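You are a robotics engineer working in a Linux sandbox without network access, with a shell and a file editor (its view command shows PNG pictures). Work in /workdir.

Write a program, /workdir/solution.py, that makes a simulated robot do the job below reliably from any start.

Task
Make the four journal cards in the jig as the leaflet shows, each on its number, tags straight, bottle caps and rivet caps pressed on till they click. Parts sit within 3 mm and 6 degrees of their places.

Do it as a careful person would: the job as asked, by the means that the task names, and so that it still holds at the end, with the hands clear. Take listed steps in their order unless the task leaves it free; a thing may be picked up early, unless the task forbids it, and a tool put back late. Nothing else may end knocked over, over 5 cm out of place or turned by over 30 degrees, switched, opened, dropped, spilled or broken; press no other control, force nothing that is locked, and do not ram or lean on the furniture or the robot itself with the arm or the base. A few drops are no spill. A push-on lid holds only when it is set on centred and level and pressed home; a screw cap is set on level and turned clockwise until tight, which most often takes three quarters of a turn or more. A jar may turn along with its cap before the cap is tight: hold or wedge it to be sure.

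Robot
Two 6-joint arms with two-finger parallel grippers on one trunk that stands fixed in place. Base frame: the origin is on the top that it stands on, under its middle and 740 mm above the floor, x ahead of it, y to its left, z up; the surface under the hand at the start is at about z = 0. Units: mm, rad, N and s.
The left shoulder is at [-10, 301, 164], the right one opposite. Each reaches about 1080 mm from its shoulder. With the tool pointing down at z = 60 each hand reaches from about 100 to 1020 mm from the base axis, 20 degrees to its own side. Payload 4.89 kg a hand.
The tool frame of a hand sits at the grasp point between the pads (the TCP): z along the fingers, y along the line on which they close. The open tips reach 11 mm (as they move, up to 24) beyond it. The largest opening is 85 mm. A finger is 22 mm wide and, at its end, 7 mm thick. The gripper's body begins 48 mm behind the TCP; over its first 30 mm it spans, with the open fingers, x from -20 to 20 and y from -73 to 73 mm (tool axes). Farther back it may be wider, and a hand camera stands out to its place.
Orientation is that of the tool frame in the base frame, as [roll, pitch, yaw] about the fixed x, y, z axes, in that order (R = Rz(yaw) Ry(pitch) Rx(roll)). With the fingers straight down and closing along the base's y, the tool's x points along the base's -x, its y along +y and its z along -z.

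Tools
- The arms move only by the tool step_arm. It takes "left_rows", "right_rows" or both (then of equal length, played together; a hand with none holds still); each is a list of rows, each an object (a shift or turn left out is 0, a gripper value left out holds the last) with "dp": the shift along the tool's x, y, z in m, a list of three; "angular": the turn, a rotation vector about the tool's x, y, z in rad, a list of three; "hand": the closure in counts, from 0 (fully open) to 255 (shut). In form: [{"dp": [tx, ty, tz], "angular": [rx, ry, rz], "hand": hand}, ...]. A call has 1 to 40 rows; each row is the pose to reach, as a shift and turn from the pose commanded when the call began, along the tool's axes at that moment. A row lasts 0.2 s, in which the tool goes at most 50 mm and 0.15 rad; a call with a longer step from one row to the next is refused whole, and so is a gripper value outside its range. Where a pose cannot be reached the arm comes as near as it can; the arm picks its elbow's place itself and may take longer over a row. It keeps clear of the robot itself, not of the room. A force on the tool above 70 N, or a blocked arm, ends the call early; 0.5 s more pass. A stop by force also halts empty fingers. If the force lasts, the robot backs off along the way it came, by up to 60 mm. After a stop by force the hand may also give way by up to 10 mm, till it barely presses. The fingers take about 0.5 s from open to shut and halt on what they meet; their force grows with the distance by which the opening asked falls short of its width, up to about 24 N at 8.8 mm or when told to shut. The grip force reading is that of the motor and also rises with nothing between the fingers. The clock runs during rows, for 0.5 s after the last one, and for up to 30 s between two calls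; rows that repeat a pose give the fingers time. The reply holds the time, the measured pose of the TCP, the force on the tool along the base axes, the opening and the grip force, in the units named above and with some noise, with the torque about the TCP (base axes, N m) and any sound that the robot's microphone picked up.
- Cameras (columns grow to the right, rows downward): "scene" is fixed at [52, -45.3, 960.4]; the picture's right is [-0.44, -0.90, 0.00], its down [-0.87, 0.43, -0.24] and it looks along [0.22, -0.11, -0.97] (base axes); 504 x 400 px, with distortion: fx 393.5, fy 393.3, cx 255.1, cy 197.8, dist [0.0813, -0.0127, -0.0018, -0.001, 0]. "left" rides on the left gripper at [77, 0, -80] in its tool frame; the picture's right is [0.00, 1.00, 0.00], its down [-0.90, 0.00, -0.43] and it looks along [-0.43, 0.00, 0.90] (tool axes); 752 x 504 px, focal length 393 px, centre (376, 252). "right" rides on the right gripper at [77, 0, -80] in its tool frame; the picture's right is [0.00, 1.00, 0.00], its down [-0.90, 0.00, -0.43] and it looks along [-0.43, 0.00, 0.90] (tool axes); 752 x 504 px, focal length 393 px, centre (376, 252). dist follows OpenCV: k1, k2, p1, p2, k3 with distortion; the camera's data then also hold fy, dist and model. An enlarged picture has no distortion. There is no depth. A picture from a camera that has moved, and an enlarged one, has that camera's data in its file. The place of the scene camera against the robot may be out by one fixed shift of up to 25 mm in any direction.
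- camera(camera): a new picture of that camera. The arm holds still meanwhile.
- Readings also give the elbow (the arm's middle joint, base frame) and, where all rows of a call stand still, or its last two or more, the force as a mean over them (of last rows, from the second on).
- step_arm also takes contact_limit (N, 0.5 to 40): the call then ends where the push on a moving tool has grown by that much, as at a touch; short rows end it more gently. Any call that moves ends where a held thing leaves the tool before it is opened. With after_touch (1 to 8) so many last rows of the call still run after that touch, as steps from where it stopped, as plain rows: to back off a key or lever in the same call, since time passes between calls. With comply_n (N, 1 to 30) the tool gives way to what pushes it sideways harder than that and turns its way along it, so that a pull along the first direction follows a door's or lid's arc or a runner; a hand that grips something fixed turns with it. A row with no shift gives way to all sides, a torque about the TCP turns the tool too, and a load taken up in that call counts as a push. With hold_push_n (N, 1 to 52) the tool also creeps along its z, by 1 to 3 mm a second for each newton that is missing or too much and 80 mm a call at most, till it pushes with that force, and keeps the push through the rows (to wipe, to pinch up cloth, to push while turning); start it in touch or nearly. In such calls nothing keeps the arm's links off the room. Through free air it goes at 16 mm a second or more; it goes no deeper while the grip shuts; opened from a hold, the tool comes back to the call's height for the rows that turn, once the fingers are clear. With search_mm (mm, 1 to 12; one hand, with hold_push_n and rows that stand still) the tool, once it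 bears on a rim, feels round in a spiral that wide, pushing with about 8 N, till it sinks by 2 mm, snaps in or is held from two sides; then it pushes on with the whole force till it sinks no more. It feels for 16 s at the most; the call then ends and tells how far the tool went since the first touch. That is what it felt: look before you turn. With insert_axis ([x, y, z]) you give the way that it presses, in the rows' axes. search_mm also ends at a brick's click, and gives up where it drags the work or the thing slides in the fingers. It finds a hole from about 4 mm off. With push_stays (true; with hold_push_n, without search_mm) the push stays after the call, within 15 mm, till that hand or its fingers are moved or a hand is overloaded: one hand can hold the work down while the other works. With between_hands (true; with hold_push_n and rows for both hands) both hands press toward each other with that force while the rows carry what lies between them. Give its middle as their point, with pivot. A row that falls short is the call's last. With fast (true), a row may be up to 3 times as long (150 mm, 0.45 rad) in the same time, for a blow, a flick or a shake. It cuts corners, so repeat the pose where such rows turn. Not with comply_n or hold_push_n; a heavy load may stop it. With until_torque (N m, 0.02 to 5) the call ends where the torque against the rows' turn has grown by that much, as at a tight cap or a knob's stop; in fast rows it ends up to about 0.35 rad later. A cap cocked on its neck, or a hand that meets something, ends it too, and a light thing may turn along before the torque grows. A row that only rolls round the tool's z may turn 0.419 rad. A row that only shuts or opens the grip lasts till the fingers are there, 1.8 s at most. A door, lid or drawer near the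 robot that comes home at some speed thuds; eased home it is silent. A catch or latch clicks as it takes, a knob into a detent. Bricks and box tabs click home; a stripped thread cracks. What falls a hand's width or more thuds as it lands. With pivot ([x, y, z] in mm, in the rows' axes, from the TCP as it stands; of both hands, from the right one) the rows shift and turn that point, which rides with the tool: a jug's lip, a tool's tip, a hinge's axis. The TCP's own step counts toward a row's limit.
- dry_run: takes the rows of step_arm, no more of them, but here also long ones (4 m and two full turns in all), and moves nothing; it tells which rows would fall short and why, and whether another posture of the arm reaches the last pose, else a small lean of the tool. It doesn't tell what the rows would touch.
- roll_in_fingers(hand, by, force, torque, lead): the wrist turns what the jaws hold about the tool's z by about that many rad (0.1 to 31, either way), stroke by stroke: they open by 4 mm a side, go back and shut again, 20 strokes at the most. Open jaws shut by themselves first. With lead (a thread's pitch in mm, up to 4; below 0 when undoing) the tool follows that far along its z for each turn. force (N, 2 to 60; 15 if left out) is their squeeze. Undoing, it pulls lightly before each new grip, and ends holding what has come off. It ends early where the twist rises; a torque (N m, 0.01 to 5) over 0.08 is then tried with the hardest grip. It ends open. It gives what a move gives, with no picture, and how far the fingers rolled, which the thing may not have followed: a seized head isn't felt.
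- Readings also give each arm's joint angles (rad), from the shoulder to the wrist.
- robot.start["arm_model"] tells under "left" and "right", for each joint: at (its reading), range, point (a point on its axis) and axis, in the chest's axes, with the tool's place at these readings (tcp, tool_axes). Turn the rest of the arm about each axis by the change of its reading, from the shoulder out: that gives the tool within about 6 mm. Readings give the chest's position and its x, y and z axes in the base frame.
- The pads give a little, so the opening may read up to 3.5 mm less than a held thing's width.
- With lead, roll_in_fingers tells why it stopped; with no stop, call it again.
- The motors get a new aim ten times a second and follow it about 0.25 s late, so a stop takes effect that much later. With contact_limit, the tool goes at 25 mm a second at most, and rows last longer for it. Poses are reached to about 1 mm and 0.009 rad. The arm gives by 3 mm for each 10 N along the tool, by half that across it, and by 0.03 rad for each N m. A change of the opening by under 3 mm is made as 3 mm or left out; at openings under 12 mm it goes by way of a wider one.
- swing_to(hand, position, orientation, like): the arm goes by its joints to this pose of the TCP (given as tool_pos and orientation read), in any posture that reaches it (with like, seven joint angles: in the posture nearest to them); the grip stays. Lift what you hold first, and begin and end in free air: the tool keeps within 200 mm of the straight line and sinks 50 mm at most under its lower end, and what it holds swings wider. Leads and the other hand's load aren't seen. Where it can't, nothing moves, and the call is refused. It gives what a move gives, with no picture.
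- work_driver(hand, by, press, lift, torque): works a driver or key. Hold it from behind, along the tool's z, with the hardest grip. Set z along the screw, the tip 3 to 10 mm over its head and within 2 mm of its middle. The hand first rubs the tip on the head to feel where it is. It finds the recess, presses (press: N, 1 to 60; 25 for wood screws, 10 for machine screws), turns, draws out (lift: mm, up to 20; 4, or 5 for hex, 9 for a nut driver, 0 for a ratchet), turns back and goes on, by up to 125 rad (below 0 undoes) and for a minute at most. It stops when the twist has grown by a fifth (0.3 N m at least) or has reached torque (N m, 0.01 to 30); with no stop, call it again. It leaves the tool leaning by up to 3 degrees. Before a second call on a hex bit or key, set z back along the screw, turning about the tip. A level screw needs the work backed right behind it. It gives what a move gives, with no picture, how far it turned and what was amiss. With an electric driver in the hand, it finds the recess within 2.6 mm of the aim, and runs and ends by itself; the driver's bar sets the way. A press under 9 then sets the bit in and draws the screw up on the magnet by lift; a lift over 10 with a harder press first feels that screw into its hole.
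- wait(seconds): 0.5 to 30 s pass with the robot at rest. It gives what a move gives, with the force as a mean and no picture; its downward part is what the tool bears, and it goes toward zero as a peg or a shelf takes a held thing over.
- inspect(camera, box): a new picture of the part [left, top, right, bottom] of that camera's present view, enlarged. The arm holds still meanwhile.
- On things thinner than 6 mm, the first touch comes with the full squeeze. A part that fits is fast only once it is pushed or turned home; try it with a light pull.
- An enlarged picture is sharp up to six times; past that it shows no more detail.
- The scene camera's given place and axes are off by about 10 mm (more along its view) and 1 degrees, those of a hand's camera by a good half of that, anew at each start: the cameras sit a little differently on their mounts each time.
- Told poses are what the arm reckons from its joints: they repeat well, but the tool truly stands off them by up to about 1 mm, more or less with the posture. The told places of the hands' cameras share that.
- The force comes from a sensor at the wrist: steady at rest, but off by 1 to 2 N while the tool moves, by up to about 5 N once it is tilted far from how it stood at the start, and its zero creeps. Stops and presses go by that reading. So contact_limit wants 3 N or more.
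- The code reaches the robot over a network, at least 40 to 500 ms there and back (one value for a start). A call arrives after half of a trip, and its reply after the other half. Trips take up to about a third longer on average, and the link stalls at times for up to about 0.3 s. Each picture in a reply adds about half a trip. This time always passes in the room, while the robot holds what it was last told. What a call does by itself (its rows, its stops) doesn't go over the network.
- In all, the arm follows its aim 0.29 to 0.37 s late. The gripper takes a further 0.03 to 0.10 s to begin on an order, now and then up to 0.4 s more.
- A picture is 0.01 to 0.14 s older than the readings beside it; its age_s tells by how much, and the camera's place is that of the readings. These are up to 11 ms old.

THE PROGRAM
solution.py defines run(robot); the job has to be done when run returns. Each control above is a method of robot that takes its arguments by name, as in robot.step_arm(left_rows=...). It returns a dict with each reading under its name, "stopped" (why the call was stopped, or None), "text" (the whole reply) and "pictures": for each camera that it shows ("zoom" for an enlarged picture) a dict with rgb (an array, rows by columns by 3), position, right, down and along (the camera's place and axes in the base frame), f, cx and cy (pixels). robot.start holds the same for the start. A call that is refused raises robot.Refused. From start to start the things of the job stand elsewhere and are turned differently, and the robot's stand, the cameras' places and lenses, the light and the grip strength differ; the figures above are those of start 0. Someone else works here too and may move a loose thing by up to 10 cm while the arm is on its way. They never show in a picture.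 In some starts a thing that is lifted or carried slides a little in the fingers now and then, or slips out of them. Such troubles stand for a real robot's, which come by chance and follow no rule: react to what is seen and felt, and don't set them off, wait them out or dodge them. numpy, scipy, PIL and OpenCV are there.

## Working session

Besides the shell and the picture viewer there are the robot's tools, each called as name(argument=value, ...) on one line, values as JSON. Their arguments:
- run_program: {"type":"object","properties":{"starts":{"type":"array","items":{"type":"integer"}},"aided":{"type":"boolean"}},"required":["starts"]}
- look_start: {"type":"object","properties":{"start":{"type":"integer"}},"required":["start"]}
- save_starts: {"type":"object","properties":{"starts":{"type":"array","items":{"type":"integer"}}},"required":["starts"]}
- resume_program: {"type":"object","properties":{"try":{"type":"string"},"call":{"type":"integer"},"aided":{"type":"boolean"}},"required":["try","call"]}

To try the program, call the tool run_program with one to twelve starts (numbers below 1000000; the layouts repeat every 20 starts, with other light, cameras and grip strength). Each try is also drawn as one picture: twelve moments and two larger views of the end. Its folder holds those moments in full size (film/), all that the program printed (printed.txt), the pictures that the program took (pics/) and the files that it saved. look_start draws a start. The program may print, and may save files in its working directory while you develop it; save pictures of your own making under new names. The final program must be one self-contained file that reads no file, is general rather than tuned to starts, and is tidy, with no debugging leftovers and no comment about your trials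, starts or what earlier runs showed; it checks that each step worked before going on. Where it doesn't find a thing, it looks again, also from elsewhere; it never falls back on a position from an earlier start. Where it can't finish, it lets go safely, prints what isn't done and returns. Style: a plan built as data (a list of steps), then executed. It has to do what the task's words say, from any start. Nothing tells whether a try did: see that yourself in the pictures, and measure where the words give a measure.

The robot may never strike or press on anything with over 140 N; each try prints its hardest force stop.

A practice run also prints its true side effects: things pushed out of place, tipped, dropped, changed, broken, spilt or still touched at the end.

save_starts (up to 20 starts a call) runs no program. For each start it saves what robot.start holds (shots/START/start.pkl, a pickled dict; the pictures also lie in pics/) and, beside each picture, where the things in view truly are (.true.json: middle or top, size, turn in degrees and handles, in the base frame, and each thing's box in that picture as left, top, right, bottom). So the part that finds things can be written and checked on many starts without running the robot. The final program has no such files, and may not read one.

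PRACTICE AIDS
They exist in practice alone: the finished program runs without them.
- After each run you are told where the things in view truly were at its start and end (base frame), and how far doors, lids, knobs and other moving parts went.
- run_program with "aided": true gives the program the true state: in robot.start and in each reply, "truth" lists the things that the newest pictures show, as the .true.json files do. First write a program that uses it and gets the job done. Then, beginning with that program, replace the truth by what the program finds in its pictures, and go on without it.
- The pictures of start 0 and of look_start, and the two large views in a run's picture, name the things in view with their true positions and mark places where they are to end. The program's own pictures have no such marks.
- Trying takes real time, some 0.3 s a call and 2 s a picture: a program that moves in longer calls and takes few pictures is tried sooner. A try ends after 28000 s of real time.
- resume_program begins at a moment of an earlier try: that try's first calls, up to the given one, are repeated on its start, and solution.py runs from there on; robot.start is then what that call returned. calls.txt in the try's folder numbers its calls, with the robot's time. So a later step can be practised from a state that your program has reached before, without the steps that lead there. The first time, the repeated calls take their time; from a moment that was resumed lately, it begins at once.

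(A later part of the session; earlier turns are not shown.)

```bash
cd /workdir; cat src/c_kin.py src/d_room.py src/f_hand.py
```

```text
# ---------------------------------------------------------------- the arm's shape

UPPER_ARM, FOREARM, WRIST_REACH, TOOL_LENGTH = 425.0, 392.0, 100.0, 242.0
SHOULDER_SIDE, FOREARM_SIDE, WRIST_SIDE = 138.0, 7.0, 134.0
OPEN = 85.0
PAD_WIDTH, PAD_THICKNESS = 22.0, 7.0
CAMERA_MOUNT = Pose(np.array([77.0, 0.0, -80.0]),
                    rot([0, -25.5 * DEG, 0]) @ turn(np.pi / 2))


def tip_reach(gap):
    """How far the fingertips stand beyond the TCP at an opening."""
    return np.sqrt(57.15 ** 2 - (gap / 2 - 5.5) ** 2) - 32.85


def hand_balls(gap):
    """Balls (x, y, z, radius) in the tool frame over the hand's body, and over its fingers."""
    tip, half = tip_reach(gap), gap / 2
    body = [(0, 0, z, 43) for z in (-135, -115)]
    body += [(80, y, z, 22) for y in (-8, 8) for z in (-95, -108)]
    body += [(-41, y, z, 16) for y in (-9, 9) for z in (-88, -110)]
    fingers = []
    for side in (-1, 1):
        body += [(0, side * 20, -72, 26), (0, side * (50 + gap / 10), tip - 88, 20),
                 (0, side * (half + 20), tip - 53, 18)]
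        for x in (-1, 0, 1):
            fingers += [(7.5 * x, side * (half + 3.5), tip - 3.5, 3.5)]
            fingers += [(11 * x, side * (half + out), tip, 0) for out in (0, PAD_THICKNESS)]
            fingers += [(5 * x, side * (half + 6), tip - back, 6.5) for back in (12, 22, 32)]
    return np.array(body, float), np.array(fingers, float)


class Linkage:
    """Kinematics of one arm; the left one is the mirror image of the right one."""

    def __init__(self, model, chest):
        self.base = np.array(chest, float) + model['point'][0]
        self.mirror = np.array([1.0, model['axis'][0][2], 1.0]).round()
        self.limits = np.delete(np.array(model['range'], float), 2, axis=0)

    def joints(self, pose):
        """Joint angles for a tool pose, or None if it is out of reach."""
        x, z = pose.R[:, 0] * self.mirror, pose.R[:, 2] * self.mirror
        wrist = (pose.p - self.base) * self.mirror - TOOL_LENGTH * z
        radius = np.hypot(wrist[0], wrist[1])
        if radius < WRIST_SIDE + 5:
            return None
        pan = np.arctan2(wrist[1], wrist[0]) - np.arcsin(WRIST_SIDE / radius)
        c, s = np.cos(pan), np.sin(pan)
        frame = np.array([[c, s, 0], [-s, c, 0], [0, 0, 1]])
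        x, z, wrist = frame @ x, frame @ z, frame @ wrist
        slope = np.arctan2(-z[0], -z[2])
        a = np.array([np.cos(slope), 0, -np.sin(slope)])
        out, up = wrist[0] - WRIST_REACH * a[0], wrist[2] - WRIST_REACH * a[2]
        bend = (out ** 2 + up ** 2 - UPPER_ARM ** 2 - FOREARM ** 2) / (2 * UPPER_ARM * FOREARM)
        if abs(bend) > 1:
            return None
        elbow = np.arccos(bend)
        lift = np.arctan2(out, up) - np.arctan2(FOREARM * np.sin(elbow), UPPER_ARM + FOREARM * bend)
        b = np.array([z[1] * a[2], z[2] * a[0] - z[0] * a[2], -z[1] * a[0]])
        return np.array([pan, lift, elbow, lift + elbow - slope, np.arccos(z[1]),
                         np.arctan2(-x @ b, -x @ a)])

    def slack(self, q):
        """Least distance of the joints from their limits and from a stretched elbow."""
        q = np.atleast_2d(q)
        ends = np.minimum(q - self.limits[:, 0], self.limits[:, 1] - q).min(axis=1)
        return np.minimum(ends, (q[:, 2] - 0.2) / 2)

    def frames(self, q):
        """Shoulder axis, elbow, wrist joints, wrist axis, TCP and tool axes for rows of angles."""
        q = np.atleast_2d(q)[:, :, None]
        zero = 0 * q[:, 0]
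        u = np.hstack([np.cos(q[:, 0]), np.sin(q[:, 0]), zero])
        v = np.hstack([-np.sin(q[:, 0]), np.cos(q[:, 0]), zero])
        bent, slope = q[:, 1] + q[:, 2], q[:, 1] + q[:, 2] - q[:, 3]
        elbow = UPPER_ARM * (np.sin(q[:, 1]) * u + np.cos(q[:, 1]) * UP) + FOREARM_SIDE * v
        first = elbow + FOREARM * (np.sin(bent) * u + np.cos(bent) * UP)
        a = np.cos(slope) * u - np.sin(slope) * UP
        second = first + (WRIST_SIDE - FOREARM_SIDE) * v
        z = np.cos(q[:, 4]) * v + np.sin(q[:, 4]) * np.cross(v, a)
        x = -np.cos(q[:, 5]) * a - np.sin(q[:, 5]) * np.cross(z, a)
        tcp = second + WRIST_REACH * a + TOOL_LENGTH * z
        v, a, x, z = (w * self.mirror for w in (v, a, x, z))
        elbow, first, second, tcp = (w * self.mirror + self.base for w in (elbow, first, second, tcp))
        return v, elbow, first, second, a, tcp, np.stack([x, np.cross(z, x), z], axis=-1)

    def poses(self, q):
        return [Pose(p, R) for p, R in zip(*self.frames(q)[-2:])]

    def balls(self, q, gap):
        """Centres (a row for each posture) and radii of balls over the parts of the arm."""
        v, elbow, first, second, a, tcp, axes = self.frames(q)
        z, base = axes[:, :, 2], self.base + 0 * v
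        shoulder, knee = base + SHOULDER_SIDE * v, elbow + (SHOULDER_SIDE - FOREARM_SIDE) * v

        def rods(*spans):
            centres = [one + t * (two - one) for one, two, _, n in spans for t in np.linspace(0, 1, n)]
            return np.stack(centres, axis=1), np.array([r for _, _, r, n in spans for _ in range(n)])

        body, fingers = ((tcp[:, None] + np.einsum('nij,mj->nmi', axes, b[:, :3]), b[:, 3]) for b in hand_balls(gap))
        return {'column': rods((base - 150 * UP, base - 50 * UP, 70, 3), (base, shoulder, 64, 3)),
                'arm': rods((shoulder, knee, 58, 9), (knee, elbow + 8 * v, 60, 3), (elbow, first, 42, 8)),
                'wrist': rods((first - 18 * v, second, 46, 4), (second - 15 * a, second + WRIST_REACH * a, 46, 3),
                              (tcp - (TOOL_LENGTH + 15) * z, tcp - 160 * z, 46, 3)),
                'body': body, 'fingers': fingers}


# ---------------------------------------------------------------- obstacles

@dataclass
class Solid:
    """A box or upright cylinder; its pose sits in the middle of its foot."""
    pose: Pose
    size: tuple
    round: bool = False


def block(low, high):
    low, high = np.array(low, float), np.array(high, float)
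    return Solid(Pose(at_height((low + high) / 2, low[2])), high - low)


def solids_of(thing):
    """The solids that a thing is made of."""
    pose, kind = thing.pose, thing.kind
    solids = [Solid(pose, kind.size, kind.round)]
    if kind is CARD:
        solids += [Solid(pose @ Pose.flat(*post, CARD.height), POST_SIZE, True) for post in (DAISY_POST, TAG_POST)]
    if kind is POCKET:
        for sx, sy in itertools.product((-1, 1), repeat=2):
            solids += [Solid(pose @ Pose.flat(sx * 40.4, sy * 30.3, 0), (15.8, 3.6, GUIDE_HEIGHT)),
                       Solid(pose @ Pose.flat(sx * 46.4, sy * 24.3, 0), (3.8, 15.6, GUIDE_HEIGHT))]
    return solids


class Obstacles:
    """Distances to a set of solids and balls."""

    def __init__(self, solids, balls):
        self.half = np.array([s.size for s in solids], float) / 2
        self.axes = np.array([s.pose.R for s in solids])
        middles = np.array([s.pose @ [0, 0, s.size[2] / 2] for s in solids])
        self.origin = np.einsum('sj,sjk->sk', middles, self.axes)
        self.bend = self.half[:, 0] * [s.round for s in solids]
        self.balls = balls

    def distance(self, points):
        local = points @ self.axes.transpose(1, 0, 2).reshape(3, -1)
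        beyond = np.abs(local.reshape(len(points), -1, 3) - self.origin) - self.half
        x, y, z = beyond[..., 0] + self.bend, beyond[..., 1] + self.bend, beyond[..., 2]
        flat = np.hypot(np.maximum(x, 0), np.maximum(y, 0)) + np.minimum(np.maximum(x, y), 0) - self.bend
        solid = np.hypot(np.maximum(flat, 0), np.maximum(z, 0)) + np.minimum(np.maximum(flat, z), 0)
        centres, radii = self.balls
        return np.minimum(solid.min(axis=1), (cdist(points, centres) - radii).min(axis=1))


# ---------------------------------------------------------------- a hand

MARGINS = {'arm': 8, 'wrist': 8, 'body': 3, 'fingers': 0}


def vantage(axes, point, distance, ahead, aside=0.0):
    """The tool pose whose camera sees a point from that far, at those angles to the tool's z."""
    ray = np.array([-np.tan(ahead), np.tan(aside), 1])
    return Pose(point - axes @ (distance * ray / np.linalg.norm(ray) + CAMERA_MOUNT.p), axes)


def line(start, end, step):
    distance, angle = start.apart(end)
    count = 1 + int(max(distance / step, angle / 0.1))
    return [start.toward(end, k / count) for k in range(1, count + 1)]


class Hand:
    """One arm with its gripper and camera."""

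    def __init__(self, robot, side):
        self.robot, self.side = robot, side
        self.arm = Linkage(robot.start['arm_model'][side], robot.start['chest position'])
        self.lens = robot.start['pictures'][side]
        self.correction = Pose(np.zeros(3))
        self.white = np.ones(3)
        self.load, self.hold = None, None
        self.heard = ''
        self.take_readings(robot.start)
        self.aim = self.pose

    def take_readings(self, reply):
        self.pose = Pose(np.array(reply[f'{self.side}_tool_pos'], float),
                         Rotation.from_euler('xyz', reply[f'{self.side}_orientation']).as_matrix())
        self.angles = np.delete(np.array(reply[f'{self.side}_joint angles'], float), 2)
        self.force = np.array(reply[f'{self.side}_force'], float)
        self.gap = reply[f'{self.side}_finger_gap']
        self.heard += str(reply.get('heard', ''))

    # ---- moving

    def play(self, poses, gap=None, **limits):
        """Run through poses, one row each; tells why the robot stopped early, if it did."""
        for first in range(0, len(poses), 40):
            path = [self.aim] + poses[first:first + 40]
            steps = [self.aim.inverse() @ pose for pose in path[1:]]
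            rows = [{'dp': (step.p / 1000).tolist(), 'angular': rotvec(step.R).tolist()} for step in steps]
            if gap is not None:
                rows[0]['hand'] = int(np.clip(round(255 * (1 - gap / OPEN)), 0, 255))
            reply = self.robot.step_arm(**{f'{self.side}_rows': rows}, **limits)
            self.take_readings(reply)
            self.aim = path[-1]
            if reply['stopped']:
                passed = [pose for one, two in zip(path, path[1:]) for pose in [one] + line(one, two, 0.3)]
                self.aim = min(passed, key=lambda pose: np.dot(pose.apart(self.pose), [1, 100]))
                return reply['stopped']
        return None

    def follow(self, poses, gap=None):
        """Run through poses in free air and make sure that the hand got there."""
        stop = self.play(poses + poses[-1:], gap)
        distance, angle = self.pose.apart(poses[-1])
        if stop or distance > 1.6 or angle > 0.012:
            self.aim = self.pose
            if self.load and not self.holds():
                raise Dropped(f'the {self.load} slipped out of the fingers')
            if stop or distance > 15 or angle > 0.06:
                raise Trouble(f'the {self.side} arm did not get to its pose ({stop or "out of reach"})')
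            self.play(line(self.aim, poses[-1], 20) + poses[-1:])

    def settle(self, target, tolerance=0.45):
        """Go straight to a pose and correct the aim till the hand is there."""
        self.follow(line(self.aim, target, 15))
        for _ in range(4):
            error = target.p - self.pose.p
            if np.hypot(error[0], error[1]) <= tolerance:
                return
            self.aim = self.aim.shifted(-0.7 * error)
            self.play([target, target])

    def feel(self, target, limit):
        """Creep straight to a pose; tells whether something was touched on the way."""
        return bool(self.play(line(self.aim, target, 1.5), contact_limit=limit))

    def grip(self, gap):
        self.play([self.aim] * 3, gap)

    def holds(self):
        return self.gap > self.hold.width - 3

    # ---- planning

    def postures(self, poses):
        angles = [self.arm.joints(pose) for pose in poses]
        if any(q is None for q in angles) or self.arm.slack(np.array(angles)).min() < 0.05:
            return None
        return np.array(angles)

    def clearance(self, poses, gap, obstacles):
        """The least room, in each pose, round the fingers and round the rest of the arm."""
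        angles = self.postures(poses)
        if angles is None:
            return np.full((2, len(poses)), -np.inf)
        balls = self.arm.balls(angles, gap)
        room = {}
        for name, margin in MARGINS.items():
            centres, radii = balls[name]
            distance = obstacles.distance(centres.reshape(-1, 3)).reshape(len(poses), -1)
            room[name] = (distance - radii).min(axis=1) - margin
        for one, two in itertools.product(('body', 'fingers'), ('column', 'arm')):
            between = np.linalg.norm(balls[one][0][:, :, None] - balls[two][0][:, None], axis=3)
            room[one, two] = (between - balls[one][1][:, None] - balls[two][1]).min(axis=(1, 2)) - 12
        return np.array([room.pop('fingers'), np.min(list(room.values()), axis=0)])

    def leg(self, start, end):
        """Poses from one to another, swinging round the arm's base and turning as the joints would."""
        ends = [self.arm.joints(start), self.arm.joints(end)]
        if ends[0] is None or ends[1] is None:
            return None
        one, two = start.p - self.arm.base, end.p - self.arm.base
        sweep = wrap(np.arctan2(two[1], two[0]) - np.arctan2(one[1], one[0]))
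        two = turn(-sweep) @ two
        length = np.linalg.norm(two - one) + abs(sweep) * max(np.hypot(*one[:2]), np.hypot(*two[:2]))
        turning = np.abs(ends[1] - ends[0])
        count = 1 + int(max(length / (28 if self.load else 40), turning.max() / 0.11))
        while True:
            shares = np.arange(1, count + 1) / count
            turned = self.arm.poses(ends[0] + shares[:, None] * (ends[1] - ends[0]))
            poses = [Pose(self.arm.base + turn(t * sweep) @ (one + t * (two - one)), pose.R)
                     for t, pose in zip(shares, turned)]
            if max(a.apart(b)[1] for a, b in zip([start] + poses, poses)) < 0.13:
                return poses
            count += 1 + count // 5

    def route(self, goal, gap, obstacles):
        """Poses that lead to a goal clear of everything, or None."""
        start = self.aim
        needed = min(8, self.clearance([start, goal], gap, obstacles).min() - 1)
        if not np.isfinite(needed):
            return None
        detours = [[]]
        for lift in (60, 150):
            one, two = (pose.shifted(-lift * pose.R[:, 2]) for pose in (start, goal))
            detours += [[two], [one], [one, two], [start.shifted(lift * UP), goal.shifted(lift * UP)]]
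        for x, share, z in itertools.product((360, 300, 440), (0.5, 0.2, 0.8), (160, 320)):
            middle = np.array([x, start.p[1] + share * (goal.p[1] - start.p[1]), z])
            one, two = (Pose(middle, pointing(pose.yaw + np.pi)) for pose in (start, goal))
            detours += [[two], [one], [one, two]]
        for detour in detours:
            stops = [start, *detour, goal]
            legs = [self.leg(one, two) for one, two in zip(stops, stops[1:])]
            if all(legs):
                poses = [pose for leg in legs for pose in leg + leg[-1:]][:-1]
                if self.clearance(poses, gap, obstacles).min() >= needed:
                    return poses
        return None

    # ---- looking

    def blockers(self, pose, with_load=True):
        """What the camera has in front of it when the tool is in this pose."""
        tip, half = tip_reach(self.gap), self.gap / 2
        boxes = [block((-21, -76, tip - 110), (21, 76, tip - 62))]
        for side in (-1, 1):
            for inner, outer, width, back, front in ((0, 14, 13, 40, -2), (-1, 24, 15, 52, 30), (-1, 45, 19, 64, 46)):
                low, high = sorted((side * (half + inner), side * (half + outer)))
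                boxes.append(block((-width, low, tip - back), (width, high, tip - front)))
        if self.load and with_load:
            boxes.append(Solid(self.hold.tool.inverse().shifted(-2 * UP), np.add(self.load.kind.size, 4)))
        return [Solid(pose @ box.pose, box.size) for box in boxes]

    def shoot(self, points=None, with_load=True):
        """A picture enlarged to take in these points, or the whole view."""
        size = np.array(self.lens['rgb'].shape[1::-1], float)
        middle, half = size / 2, size / 2
        if points is not None:
            local = (self.pose @ CAMERA_MOUNT @ self.correction).inverse() @ points
            pixels = self.lens['f'] * local[:, :2] / np.maximum(local[:, 2:], 1) + [self.lens['cx'], self.lens['cy']]
            low, high = np.clip(pixels.min(axis=0), 0, size), np.clip(pixels.max(axis=0), 0, size)
            half = size / 2 * np.clip(((high - low) / size).max(), 1 / 6, 1)
            middle = np.clip((low + high) / 2, half, size - half)
        box = [int(round(v)) for v in (*(middle - half), *(middle + half))]
        picture = self.robot.inspect(camera=self.side, box=box)['pictures']['zoom']
        return Shot(picture, self, self.blockers(self.pose, with_load))
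```

```bash
cd /workdir; cat src/e_shot.py; cat dev/off.py; cat dev/e9.py
```

```text
# ---------------------------------------------------------------- pictures

class Shot:
    """A picture of a hand camera, with what stood in front of that camera."""

    def __init__(self, picture, hand, blockers):
        self.rgb = np.asarray(picture['rgb'], np.float32)
        self.tone = cv2.GaussianBlur(np.sqrt(self.rgb + 4), (0, 0), 0.7)
        axes = np.array([picture[name] for name in ('right', 'down', 'along')], float).T
        self.told = Pose(np.array(picture['position'], float), Rotation.from_matrix(axes).as_matrix())
        self.focal = picture['f']
        self.middle = np.array([picture['cx'], picture['cy']]) - 0.5
        self.hand, self.blockers = hand, blockers
        self.noise = np.median(np.linalg.norm(self.tone[:, 2:] - self.tone[:, :-2], axis=2)) / 2

    @property
    def pose(self):
        return self.told @ self.hand.correction

    def project(self, points):
        local = self.pose.inverse() @ points
        return self.middle + self.focal * local[..., :2] / np.maximum(local[..., 2:], 1)

    def pixel_size(self, point):
        return (self.pose.inverse() @ point)[..., 2] / self.focal

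    def shows(self, points, blockers=()):
        """Which points lie in the picture with nothing known in front of them."""
        pixels = self.project(points)
        free = ((pixels > 2) & (pixels < np.array(self.rgb.shape[1::-1]) - 3)).all(axis=-1)
        for solid in [*self.blockers, *blockers]:
            into = solid.pose.inverse()
            eye = into @ self.pose.p
            rays = into @ points - eye + 1e-9
            half = np.array(solid.size) / 2
            low, high = (half * [-1, -1, 0] - eye) / rays, (half * [1, 1, 2] - eye) / rays
            enters, leaves = np.minimum(low, high).max(axis=-1), np.maximum(low, high).min(axis=-1)
            free &= (enters > leaves) | (enters > 1) | (leaves < 0)
        return free

    @staticmethod
    def read(image, pixels):
        pixels = pixels.astype(np.float32)
        flat = pixels.reshape(len(pixels), -1, 2)
        values = cv2.remap(image, flat[..., 0], flat[..., 1], cv2.INTER_LINEAR, borderMode=cv2.BORDER_REPLICATE)
        return values.reshape(*pixels.shape[:-1], 3)

    def colours(self, points):
        return self.read(self.rgb, self.project(points))

    def patch(self, plane, half, cell):
        """The picture laid on a plane (rows along its x, columns along its y), and where that holds."""
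        x, y = (np.arange(-round(h / cell), round(h / cell) + 1) * cell for h in half)
        points = plane @ np.stack(np.meshgrid(x, y, [0.0], indexing='ij'), axis=-1)[:, :, 0]
        blur = 0.4 * cell / max(self.pixel_size(plane.p), 1e-3)
        image = cv2.GaussianBlur(self.rgb, (0, 0), min(blur, 8)) if blur > 0.6 else self.rgb
        free = self.shows(points[::3, ::3]).astype(np.uint8)
        free = cv2.erode(cv2.resize(free, (len(y), len(x)), interpolation=cv2.INTER_NEAREST), np.ones((5, 5)))
        return self.read(image, self.project(points)), free > 0

    def grain(self, plane, half, cell):
        """Directions of the edges on a plane, as complex numbers with twice their angle."""
        image, free = self.patch(plane, half, cell)
        tone = cv2.GaussianBlur(np.sqrt(image + 4), (0, 0), 0.7)
        slope = np.gradient(tone, axis=0) + 1j * np.gradient(tone, axis=1)
        power = (np.abs(slope) ** 2).sum(axis=2)
        floor = 6 * np.median(power[free]) + 0.002 if free.any() else 1
        return ndimage.gaussian_filter((slope ** 2).sum(axis=2) / (power + floor) * free, 0.6), free

    def outline(self, kind, pose):
        """The edges of a thing that face this camera, in the thing's frame."""
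        rays = kind.rims[..., :3] - pose.inverse() @ self.pose.p
        outermost = np.argmax((rays * kind.rims[..., 3:]).sum(axis=2) / np.abs(rays[..., 2]), axis=0)
        rim = kind.rims[outermost, np.arange(len(outermost))]
        return np.vstack([kind.marks, rim[rim[:, 2] < kind.height] if len(kind.marks) else rim])

    def trace(self, thing, reach, blockers=()):
        """Find a thing's edges near where its pose puts them.

        Gives the points and the way across the edge at each (square to the line of sight),
        both in the thing's frame, how far along that way the edge shows, and how clearly.
        """
        edges = self.outline(thing.kind, thing.pose)
        edges = edges[self.shows(thing.pose @ edges[:, :3], blockers)]
        if len(edges) < 3:
            return np.empty((0, 3)), np.empty((0, 3)), np.empty(0), np.empty(0)
        seen = self.pose.inverse() @ thing.pose
        places, along = seen @ edges[:, :3], np.cross(UP, edges[:, 3:]) @ seen.R.T
        across = np.cross(along, places)
        across /= np.linalg.norm(across, axis=1, keepdims=True)
        pixel = places[:, 2].mean() / self.focal
        blur = max(0.7 * pixel, reach / 8, 0.06)
        steps = np.arange(-round(2 * reach / blur) - 5, round(2 * reach / blur) + 6) * blur / 2
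        points = (places[:, None, None] + steps[:, None, None] * across[:, None, None]
                  + np.linspace(-0.4, 0.4, 5)[:, None] * along[:, None, None])
        profile = self.read(self.tone, self.middle + self.focal * points[..., :2] / points[..., 2:]).mean(axis=2)
        rise = np.linalg.norm(ndimage.gaussian_filter1d(profile, 2, axis=1, order=1, mode='nearest'), axis=2)
        peaks = (rise >= np.roll(rise, 1, axis=1)) & (rise >= np.roll(rise, -1, axis=1))
        merit = np.sqrt(rise) * peaks * np.exp(-(steps / reach) ** 2)
        best, row = 1 + np.argmax(merit[:, 1:-1], axis=1), np.arange(len(edges))
        before, at, after = rise[row, best - 1], rise[row, best], rise[row, best + 1]
        shift = np.clip(0.5 * (before - after) / (before - 2 * at + after - 1e-9), -1, 1)
        contrast = 5 * at * peaks[row, best]
        clarity = contrast ** 2 / (contrast ** 2 + (0.15 + 2 * self.noise) ** 2)
        return edges[:, :3], across @ seen.R, steps[best] + shift * blur / 2, clarity


def seek(shot, kind, centre, reach, cell, yaws=None, count=1):
    """The likeliest poses, with their scores, of a thing standing near centre and at its height."""
    if yaws is None:
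        yaws = np.linspace(0, kind.period, 1 + int(kind.period * kind.radius / cell / 2.5), endpoint=False)
    plane = Pose(centre + kind.height * UP)
    edges = kind.marks
    if not len(edges):
        edges, eye = shot.outline(kind, Pose(centre)).copy(), shot.pose.p - centre
        edges[:, :3] = eye + (edges[:, :3] - eye) * ((kind.height - eye[2]) / (edges[:, 2:3] - eye[2]))
    size = int(np.linalg.norm(edges[:, :2], axis=1).max() / cell) + 2
    grain, _ = shot.grain(plane, np.broadcast_to(reach, 2) + size * cell, cell)
    grain = np.dstack([grain.real, grain.imag]).astype(np.float32)
    scores = []
    for yaw in yaws:
        cells = np.round(edges[:, :3] @ turn(yaw).T / cell).astype(int) + size
        doubled = 2 * (np.arctan2(edges[:, 4], edges[:, 3]) + yaw)
        template = np.zeros((2 * size + 1, 2 * size + 1, 2), np.float32)
        np.add.at(template, (cells[:, 0], cells[:, 1]), np.stack([np.cos(doubled), np.sin(doubled)], axis=1))
        scores.append(cv2.matchTemplate(grain, template, cv2.TM_CCORR) / len(edges))
    score = np.max(scores, axis=0)
    peaks = np.argwhere(score == ndimage.maximum_filter(score, int(min(kind.size[:2]) / cell / 2) * 2 + 1))
    peaks = sorted(map(tuple, peaks), key=lambda peak: -score[peak])[:count]
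    return [(Pose(centre + at_height((peak - (np.array(score.shape) - 1) / 2) * cell, 0),
                  turn(yaws[np.argmax([s[peak] for s in scores])])), score[peak]) for peak in peaks]


LEVEL = (5, 5, 0, 0, 0, 0.2)
UPRIGHT = (5, 5, 8, 0, 0, 0.2)
LOOSE = (5, 5, 8, 0.15, 0.15, 0.2)


def nudge(twist):
    return Pose(twist[:3], rot(twist[3:]))


def fit(thing, shots, slack, reach=2.0, blockers=()):
    """Move a thing till its edges lie on those in the shots; gives the share of them that was found.

    slack is how far the thing may be out, along and about its own axes.
    """
    stiffness, moved = (np.array(slack) + 1e-6) ** -2, np.zeros(6)
    finest = max(0.4, *(shot.pixel_size(thing.top) for shot in shots))
    for span in [*np.geomspace(max(reach, 2 * finest), finest, 5), finest]:
        rows, gaps, weights, shares = [], [], [], []
        for shot in shots:
            points, across, gap, clarity = shot.trace(thing, span, blockers)
            rows.append(np.hstack([across, np.cross(points, across)]))
            gaps.append(gap)
            weights.append(clarity * 20 / (20 + len(gap)))
            shares.append(np.sum(clarity * (np.abs(gap) < 0.7 * span)) / max(len(gap), 24))
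        rows, gaps, weights = np.vstack(rows), np.concatenate(gaps), np.concatenate(weights)
        step = np.zeros(6)
        for width in span * np.array([1, 0.6, 0.45, 0.4]):
            trust = weights / (1 + ((gaps - rows @ step) / width) ** 2) ** 2 / (0.3 * span) ** 2
            step = np.linalg.solve(rows.T * trust @ rows + np.diag(stiffness),
                                   rows.T @ (trust * gaps) - moved * stiffness)
        moved += step
        thing.pose = thing.pose @ nudge(step)
    return min(shares)


def read_digit(shot, plane, half):
    """The digit printed round a plane's origin, and how well it matches."""
    x, y = np.meshgrid((np.arange(32) - 15.5) / 16 * half[0], (23.5 - np.arange(48)) / 24 * half[1])
    matches = []
    for dx, dy in itertools.product((-0.7, 0, 0.7), repeat=2):
        light = shot.colours(plane @ np.dstack([x + dx, y + dy, 0 * x])).max(axis=2)
        ink = -np.minimum(light, np.percentile(light, 60)).reshape(12, 4, 8, 4).mean(axis=(1, 3)).ravel()
        ink = (ink - ink.mean()) / (ink.std() + 1)
        for digit, drawing in DIGITS.items():
            model = np.array(['.+#'.index(c) for c in drawing.replace(' ', '')])
            matches.append((np.mean(ink * (model - model.mean())) / model.std(), digit))
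    return max(matches)[::-1]


def read_number(shot, thing, place, half):
    """Label a thing by its digit and turn its frame so that the digit is upright; gives the match."""
    readings = [(read_digit(shot, pose @ Pose.flat(*place, thing.kind.height), half), pose)
                for pose in (thing.pose, thing.pose @ Pose.flat(0, 0, 0, np.pi))]
    (thing.label, match), thing.pose = max(
        readings, key=lambda reading: reading[0][1] + 0.1 * np.cos(reading[1].yaw + np.pi / 2))
    return match


def find_jig(shot):
    """The rough pose of the blue plate in a wide picture, or None."""
    plane, half, cell = Pose.flat(400, 0, PLATE.height), np.array([400, 900]), 3
    image, free = shot.patch(plane, half, cell)
    blue = ndimage.binary_closing(free & (image[..., 2] > 1.3 * image[..., 0] + 10))
    labels, count = ndimage.label(blue)
    for label in 1 + np.argsort(-np.bincount(labels.ravel())[1:])[:3]:
        middle, size, angle = cv2.minAreaRect(np.argwhere(labels == label).astype(np.float32))
        if np.allclose(sorted(size, reverse=True), np.divide(PLATE.size[:2], cell), rtol=0.13):
            yaw = angle * DEG + (size[0] < size[1]) * np.pi / 2
            place = (np.array(middle) - (np.array(blue.shape) - 1) / 2) * cell
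            return plane @ Pose.flat(*place, 0, wrap(yaw + np.pi / 2, np.pi) - np.pi / 2)
    return None


def find_border(shot, guess, reach, length, ends):
    """Where the wood of the table meets something paler, near a guess whose x points at that thing.

    With ends, wood is to show again past both ends of the border. Gives its pose and contrast.
    """
    cell, band = 2, 5
    template = np.ones((2 * band, round(length / cell) + 6 * band * ends), np.float32)
    template[band:, 3 * band * ends:template.shape[1] - 3 * band * ends] = -1
    half = np.add(reach, np.multiply(template.shape, cell / 2))
    best = (0, guess)
    for turns in (np.arange(-12, 13, 2), np.arange(-1.5, 2, 0.5)):
        for plane in [Pose(guess.p, best[1].R @ turn(angle * DEG)) for angle in turns]:
            image, free = shot.patch(plane, half, cell)
            wood = (image[..., 0] - image[..., 2]) / (image[..., 0] + image[..., 2] + 10)
            wood = (np.clip(wood - (np.percentile(wood[free], 85) - 0.2), -0.15, 0.15) * free if free.any() else 0 * wood)
            score = cv2.matchTemplate(wood.astype(np.float32), template, cv2.TM_CCORR) / template.size / 0.15
            peak = np.unravel_index(score.argmax(), score.shape)
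            if score[peak] > best[0]:
                best = (score[peak], plane @ Pose.flat(*(peak - (np.array(score.shape) - 1) / 2) * cell, 0))
    return best[::-1]
import glob, json, pickle, sys, time
exec(''.join(open(f).read() for f in sorted(glob.glob('/workdir/src/*.py'))))
np.set_printoptions(precision=2, suppress=True, linewidth=200)
class FakeRobot:
    def __init__(s, k=0): s.start = pickle.load(open(f'/workdir/shots/{k%40}/start.pkl', 'rb'))
def loadshot(name, gap=85, hand=None, correction=None):
    name = name.replace('.png', '')
    j = json.load(open(name+'.json')); j['rgb'] = cv2.imread(name+'.png')[..., ::-1]
    hand = hand or Hand(FakeRobot(), 'left'); hand.gap = gap
    if correction is not None: hand.correction = correction
    s = Shot(j, hand, []); s.blockers = hand.blockers(s.told @ CAMERA_MOUNT.inverse()); return s
def canvas(shot, k=1, gamma=1.0):
    im = (255*(shot.rgb[..., ::-1]/255)**gamma).astype(np.uint8)
    return cv2.resize(im, None, fx=k, fy=k, interpolation=cv2.INTER_CUBIC)
def dots(im, shot, P, col=(0, 255, 0), k=1, r=1):
    for u, v in (shot.project(np.reshape(P, (-1, 3)))+.5)*k-.5: cv2.circle(im, (int(round(u)), int(round(v))), r, col, -1)
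def draw(im, shot, thing, col=(0, 255, 0), k=1, r=0):
    P = thing.pose @ shot.outline(thing.kind, thing.pose)[:, :3]; ok = shot.shows(P)
    dots(im, shot, P[ok], col, k, r); dots(im, shot, P[~ok], (0, 0, 255), k, r)
def sheet(ims, cols, out='/workdir/tmp/a.png', w=None):
    if w: ims = [cv2.resize(i, (w, w*i.shape[0]//i.shape[1]), interpolation=cv2.INTER_AREA) for i in ims]
    while len(ims) % cols: ims.append(ims[0]*0)
    cv2.imwrite(out, np.vstack([np.hstack(ims[i:i+cols]) for i in range(0, len(ims), cols)]))
def run(robot):
    hands = [Hand(robot, s) for s in ('left', 'right')]
    table = block((-300, -2000, -100), (1500, 2000, 0))
    for hand, other in (hands[::-1], hands):
        balls = other.arm.balls(other.angles, other.gap).values()
        obs = Obstacles([table], (np.vstack([c[0] for c, r in balls]), np.concatenate([r for c, r in balls])))
        hand.follow([hand.aim]); 
        side = np.sign(hand.arm.base[1])
        goal = Pose(hand.arm.base + [140, -side * WRIST_SIDE, 396], pointing(0))
        r = hand.route(goal, 0, obs)
        print(hand.side, len(r), hand.clearance(r, 0, obs).min(axis=1))
        hand.follow(r, 0)
        hand.shoot()
    hand = hands[0]
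    hand.shoot()
    robot.camera(camera='scene')
```

View /workdir/start0/pics/000_scene.png

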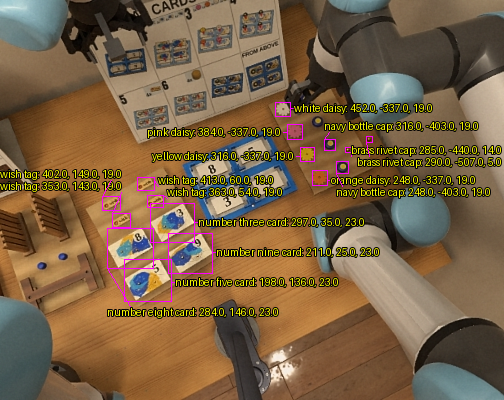

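```bash
cd /workdir; ls runs; ls runs/009_start0 runs/007_start0 runs/010_start0 runs/003* runs/004* runs/005* | head -120; cat dev/base.py; cat dev/e5.py
```

```text
002_start1
003_start0
004_start0
005_start0
006_start0
007_start0
009_start0
010_start0
011_start0
011_start20
012_start0
013_start0
013_start1
013_start11
013_start12
013_start14
013_start15
013_start19
013_start3
013_start5
013_start7
013_start8
013_start9
runs/003_start0:
calls.txt
cards.json
cards.png
daisy.json
daisy.png
film
film.png
jig.json
jig.png
leaf0.json
leaf0.png
leaf0_0.json
leaf0_0.png
leaf0_1.json
leaf0_1.png
leaf0_2.json
leaf0_2.png
leaf0_3.json
leaf0_3.png
leaf1.json
leaf1.png
leaf1_0.json
leaf1_0.png
leaf1_1.json
leaf1_1.png
leaf1_2.json
leaf1_2.png
leaf1_3.json
leaf1_3.png
pics
printed.txt
solution.py
tags.json
tags.png

runs/004_start0:
calls.txt
cap_side1.json
cap_side1.png
cap_top.json
cap_top.png
card_side.json
card_side.png
card_side1.json
card_side1.png
card_top.json
card_top.png
daisy_side.json
daisy_side.png
daisy_side1.json
daisy_side1.png
daisy_top.json
daisy_top.png
film
film.png
jig_side.json
jig_side.png
jig_side1.json
jig_side1.png
jig_top.json
jig_top.png
jig_top1.json
jig_top1.png
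pics
printed.txt
rivet_side1.json
rivet_side1.png
rivet_top.json
rivet_top.png
solution.py
tag_side.json
tag_side.png
tag_top.json
tag_top.png

runs/005_start0:
calls.txt
cap_side1.json
cap_side1.png
card_side.json
card_side.png
card_top.json
card_top.png
card_top5.json
card_top5.png
card_top8.json
card_top8.png
card_top9.json
card_top9.png
closed.json
closed.png
daisy_side.json
daisy_side.png
daisy_side1.json
daisy_side1.png
film
film.png
hand_a.json
hand_a.png
hand_b.json
hand_b.png
hand_c.json
hand_c.png
jig_side1.json
jig_side1.png
pics
printed.txt
rivet_side1.json
rivet_side1.png
rivet_top.json
rivet_top.png
solution.py
tag_side.json
tag_side.png
tag_side1.json
tag_side1.png
tag_top.json
tag_top.png

import numpy as np, cv2, json, pickle
from scipy.spatial.transform import Rotation as Rot
DOWN = np.diag([-1., 1., -1.])
def Rz(a): return Rot.from_euler('z', a).as_matrix()
def Ry(a): return Rot.from_euler('y', a).as_matrix()
def Rx(a): return Rot.from_euler('x', a).as_matrix()
class Arm:
    def __init__(s, robot, side):
        s.r, s.side = robot, side
        s.last = robot.start
        s.p, s.R = s.meas()
    def meas(s):
        return np.array(s.last[s.side+'_tool_pos'], float), Rot.from_euler('xyz', s.last[s.side+'_orientation']).as_matrix()
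    def go(s, p=None, R=None, hand=None, step=40., hold=1, **kw):
        p = s.p if p is None else np.array(p, float); R = s.R if R is None else R
        dp = s.R.T @ (p - s.p); rv = Rot.from_matrix(s.R.T @ R).as_rotvec()
        n = int(max(1, np.ceil(np.linalg.norm(dp)/step), np.ceil(np.linalg.norm(rv)/0.13)))
        rows = [dict(dp=list(dp*k/n/1000), angular=list(rv*k/n)) for k in list(range(1, n+1))+[n]*hold]
        if hand is not None:
            for r in rows: r['hand'] = int(hand)
        s.last = s.r.step_arm(**{s.side+'_rows': rows}, **kw)
        if s.last['stopped']:
            print('stopped', s.last['stopped'][:70]); s.p, s.R = s.meas()
        elif np.linalg.norm(s.meas()[0]-p) > 5:
            print('short', p, s.meas()[0]); s.p, s.R = s.meas()
        else: s.p, s.R = p, R
        return s.last
def save(name, pic):
    cv2.imwrite(name+'.png', pic['rgb'][..., ::-1])
    json.dump({k: (v.tolist() if hasattr(v, 'tolist') else v) for k, v in pic.items() if k != 'rgb'}, open(name+'.json', 'w'))
def proj(pic, P):
    d = np.array(P, float) - np.array(pic['position'])
    z = d @ np.array(pic['along'])
    return np.array([pic['cx'] + pic['f']*(d @ np.array(pic['right']))/z, pic['cy'] + pic['f']*(d @ np.array(pic['down']))/z])
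CAM_T = np.array([77., 0, -80]); CAM_R = np.array([[0, 1, 0], [-0.9022, 0, -0.4313], [-0.4313, 0, 0.9022]]).T
def zoom(arm, P, span, name):
    p, R = arm.meas()
    C = R @ CAM_R; c = p + R @ CAM_T
    d = C.T @ (np.array(P, float) - c)
    u, v = 376 + 393.3*d[0]/d[2], 252 + 393.3*d[1]/d[2]
    w = max(63, 393.3*span/d[2]/2); h = w*504/752
    u = np.clip(u, w, 752-w); v = np.clip(v, h, 504-h)
    r = arm.r.inspect(camera=arm.side, box=[int(u-w), int(v-h), int(u+w), int(v+h)])
    save(name, r['pictures']['zoom'])
    return r
def aim(P, dist, elev, az=0., off=0.):
    """tool pose so that the camera is dist from P at elevation elev (deg), P off deg below the picture's centre"""
    e = np.radians(elev)
    R = Rz(np.radians(az)) @ Ry(-(np.pi/2 - e - np.radians(25.55+off))) @ DOWN
    c = np.array(P, float) + dist*Rz(np.radians(az)) @ np.array([-np.cos(e), 0, np.sin(e)])
    return c - R @ CAM_T, R
def H(gap): return int(round(255*(1-gap/85.1)))
def tip(gap): return np.sqrt(57.15**2-(gap/2-5.5)**2)-32.85
def run(robot):
    L, R = Arm(robot, 'left'), Arm(robot, 'right')
    R.go([200, -286, 560])
    L.go([400, -27, 300])
    def show(tag):
        r = L.last
        print(tag, r['left_tool_pos'], 'F', r['left_force'], 'gap', r['left_finger_gap'], r['left_finger_force'], r['stopped'], '|', [l for l in r['text'].split('\n') if 'ound' in l or 'click' in l])
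    def tr(word):
        r = robot.camera(camera='left')
        for t in r['truth']:
            if word in t['name']: print('   ', t['name'], t['centre'], t['yaw'], t['tilt'])
    def pick(xy, ztip, yaw, opening, width, name):
        Rm = Rz(yaw) @ DOWN
        L.go([L.p[0], L.p[1], 110], hand=H(opening)); L.go([*xy, 110], Rm, hold=2)
        zoom(L, [*xy, 20], 120, name+'_look')
        z = ztip + tip(width)
        L.go([*xy, z+10], hold=2); L.go([*xy, z], hold=3); show('down')
        L.go(hand=H(max(0, width-4)), hold=4); show('grip')
        L.go([*xy, z+50], hold=2); show('lift')
        save(name+'_held', robot.camera(camera='left')['pictures']['left'])
        zoom(L, L.p - [0, 0, tip(width)], 100, name+'_heldz')
    def put(xy, ztip, yaw, width, name, limit=5):
        Rm = Rz(yaw) @ DOWN
        z = ztip + tip(width)
        L.go([*xy, L.p[2]], Rm, hold=2)
        L.go([*xy, z+14], hold=3); show('over')
        L.go([*xy, z-3], step=1.5, hold=0, contact_limit=limit); show('put')
        print(L.last['text'])
    def release(opening, name):
        L.go(hand=H(opening), hold=3); show('open')
        L.go([L.p[0], L.p[1], 110], hold=2)
        zoom(L, [L.p[0], L.p[1], 25], 120, name+'_done')
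    P = np.array(PK)
    # card nine
    yaw = np.radians(-83.)
    pick((211, 25), 14, yaw, 68, 56, 'card'); put(P, 17, -np.pi/2, 56, 'card'); release(66, 'card'); tr('nine')
    post1 = P + [0, 20]; post2 = P + [-15, -11]
    pick((384, -337), 15.8, -np.pi/2, 48, 38, 'daisy'); put(post1, 21.8, -np.pi/2, 38, 'daisy')
    release(46, 'daisy'); tr('pink')
    pick((316, -403), 16, -np.pi/2, 40, 29, 'cap'); put(post1, 27, -np.pi/2, 29, 'cap')
    for k in range(8):
        L.go(L.p - [0, 0, 1.5], hold=2); show('press')
        if L.last['left_force'][2] > 30: break
    L.go(L.p + [0, 0, L.last['left_force'][2]*0.3], hold=2); show('ease')
    release(38, 'cap'); tr('cap')
    t = np.array([363, 54.]) + (Rz(yaw) @ [-6, 0, 0])[:2]
    pick(t, 16, yaw, 28, 18, 'tag'); put(post2 + [0, -6], 22.3, -np.pi/2, 18, 'tag'); release(24, 'tag'); tr('tag')
    pick((285, -440), 10, -np.pi/2-0.45, 23, 13, 'rivet'); put(post2, 27, -np.pi/2-0.45, 13, 'rivet')
    for k in range(8):
        L.go(L.p - [0, 0, 1.5], hold=2); show('press')
        if L.last['left_force'][2] > 30: break
    L.go(L.p + [0, 0, L.last['left_force'][2]*0.3], hold=2); show('ease')
    release(20, 'rivet'); tr('rivet')
    p, Rm = aim([*P, 25], 200, 30, -60, 15); L.go([p[0], p[1], 120], Rm); L.go(p, hold=3); zoom(L, [*P, 25], 110, 'side')
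```

```bash
cd /workdir; cat dev/mont.py; ls runs/009_start0 runs/007_start0 runs/010_start0; cat dev/e6.py; python dev/mont.py tmp/a.png 2 1 runs/003_start0/leaf0.png runs/003_start0/jig.png runs/003_start0/cards.png runs/003_start0/daisy.png
```

```text
import sys,cv2,numpy as np
# mont.py out cols scale files...
out,cols,sc=sys.argv[1],int(sys.argv[2]),float(sys.argv[3])
ims=[]
for f in sys.argv[4:]:
    im=cv2.imread(f); 
    if im is None: print('missing',f); continue
    im=cv2.resize(im,(int(752*sc),int(504*sc)),interpolation=cv2.INTER_AREA)
    cv2.putText(im,f.split('/')[-1][:-4],(4,14),0,0.5,(0,255,0),1); ims.append(im)
while len(ims)%cols: ims.append(ims[0]*0)
cv2.imwrite(out,np.vstack([np.hstack(ims[i:i+cols]) for i in range(0,len(ims),cols)]))
runs/007_start0:
cal0.json
cal0.png
cal1.json
cal1.png
cal2.json
cal2.png
cal3.json
cal3.png
cal4.json
cal4.png
cal5.json
cal5.png
cal6.json
cal6.png
cal7.json
cal7.png
calls.txt
film
film.png
full.json
full.png
pics
printed.txt
sideA.json
sideA.png
sideB.json
sideB.png
solution.py
z6.json
z6.png

runs/009_start0:
calls.txt
cap_done.json
cap_done.png
cap_held.json
cap_held.png
cap_heldz.json
cap_heldz.png
cap_look.json
cap_look.png
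card_done.json
card_done.png
card_held.json
card_held.png
card_heldz.json
card_heldz.png
card_look.json
card_look.png
daisy_done.json
daisy_done.png
daisy_held.json
daisy_held.png
daisy_heldz.json
daisy_heldz.png
daisy_look.json
daisy_look.png
film
film.png
pics
printed.txt
rivet_done.json
rivet_done.png
rivet_held.json
rivet_held.png
rivet_heldz.json
rivet_heldz.png
rivet_look.json
rivet_look.png
side.json
side.png
solution.py
tag_done.json
tag_done.png
tag_held.json
tag_held.png
tag_heldz.json
tag_heldz.png
tag_look.json
tag_look.png

runs/010_start0:
calls.txt
film
film.png
pics
printed.txt
side120.json
side120.png
side60.json
side60.png
solution.py
def H(gap): return int(round(255*(1-gap/85.1)))
def tip(gap): return np.sqrt(57.15**2-(gap/2-5.5)**2)-32.85
def run(robot):
    L = Arm(robot, 'left')
    def show(tag):
        r = L.last
        extra = [l for l in r['text'].split('\n') if not l.startswith(('left', 'right', 'chest', 'time'))]
        print(tag, r['left_tool_pos'], 'F', r['left_force'], 'gap', r['left_finger_gap'], r['left_finger_force'], extra, [k for k in r if not k.startswith(('left', 'right', 'chest', 'time'))])
    def tr(word):
        r = robot.camera(camera='left')
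        for t in r['truth']:
            if word in t['name']: print('   ', t['name'], t['centre'], t['yaw'], t['tilt'], t.get('foot_top_z'))
    for xy, top, name in (((290, -195.3), 36, 'bottle'), ((274.7, -226.5), 36, 'rivet')):
        L.go([*xy, 90], hand=255, hold=3)
        L.go([*xy, top + 24 + 4], hold=2)
        L.go([*xy, top + 24 - 6], step=1, hold=0, contact_limit=3); show('touch')
        p = L.p.copy()
        for k in range(1, 14):
            r = robot.step_arm(left_rows=[dict(dp=[0, 0, 0.001])]*3); L.last = r; show('press')
        r = robot.step_arm(left_rows=[dict(dp=[0, 0, -0.02])]*3); L.last = r; L.p, L.R = L.meas()
        L.go([*xy, 110], hand=0, hold=3)
        tr(name)
    P = (290, -215)
    for az in (-60, -120):
        p, Rm = aim([*P, 25], 200, 25, az, 15); L.go([p[0], p[1], 120], Rm); L.go(p, hold=3); zoom(L, [*P, 25], 90, 'side%d' % -az); L.go([p[0], p[1], 120])
```

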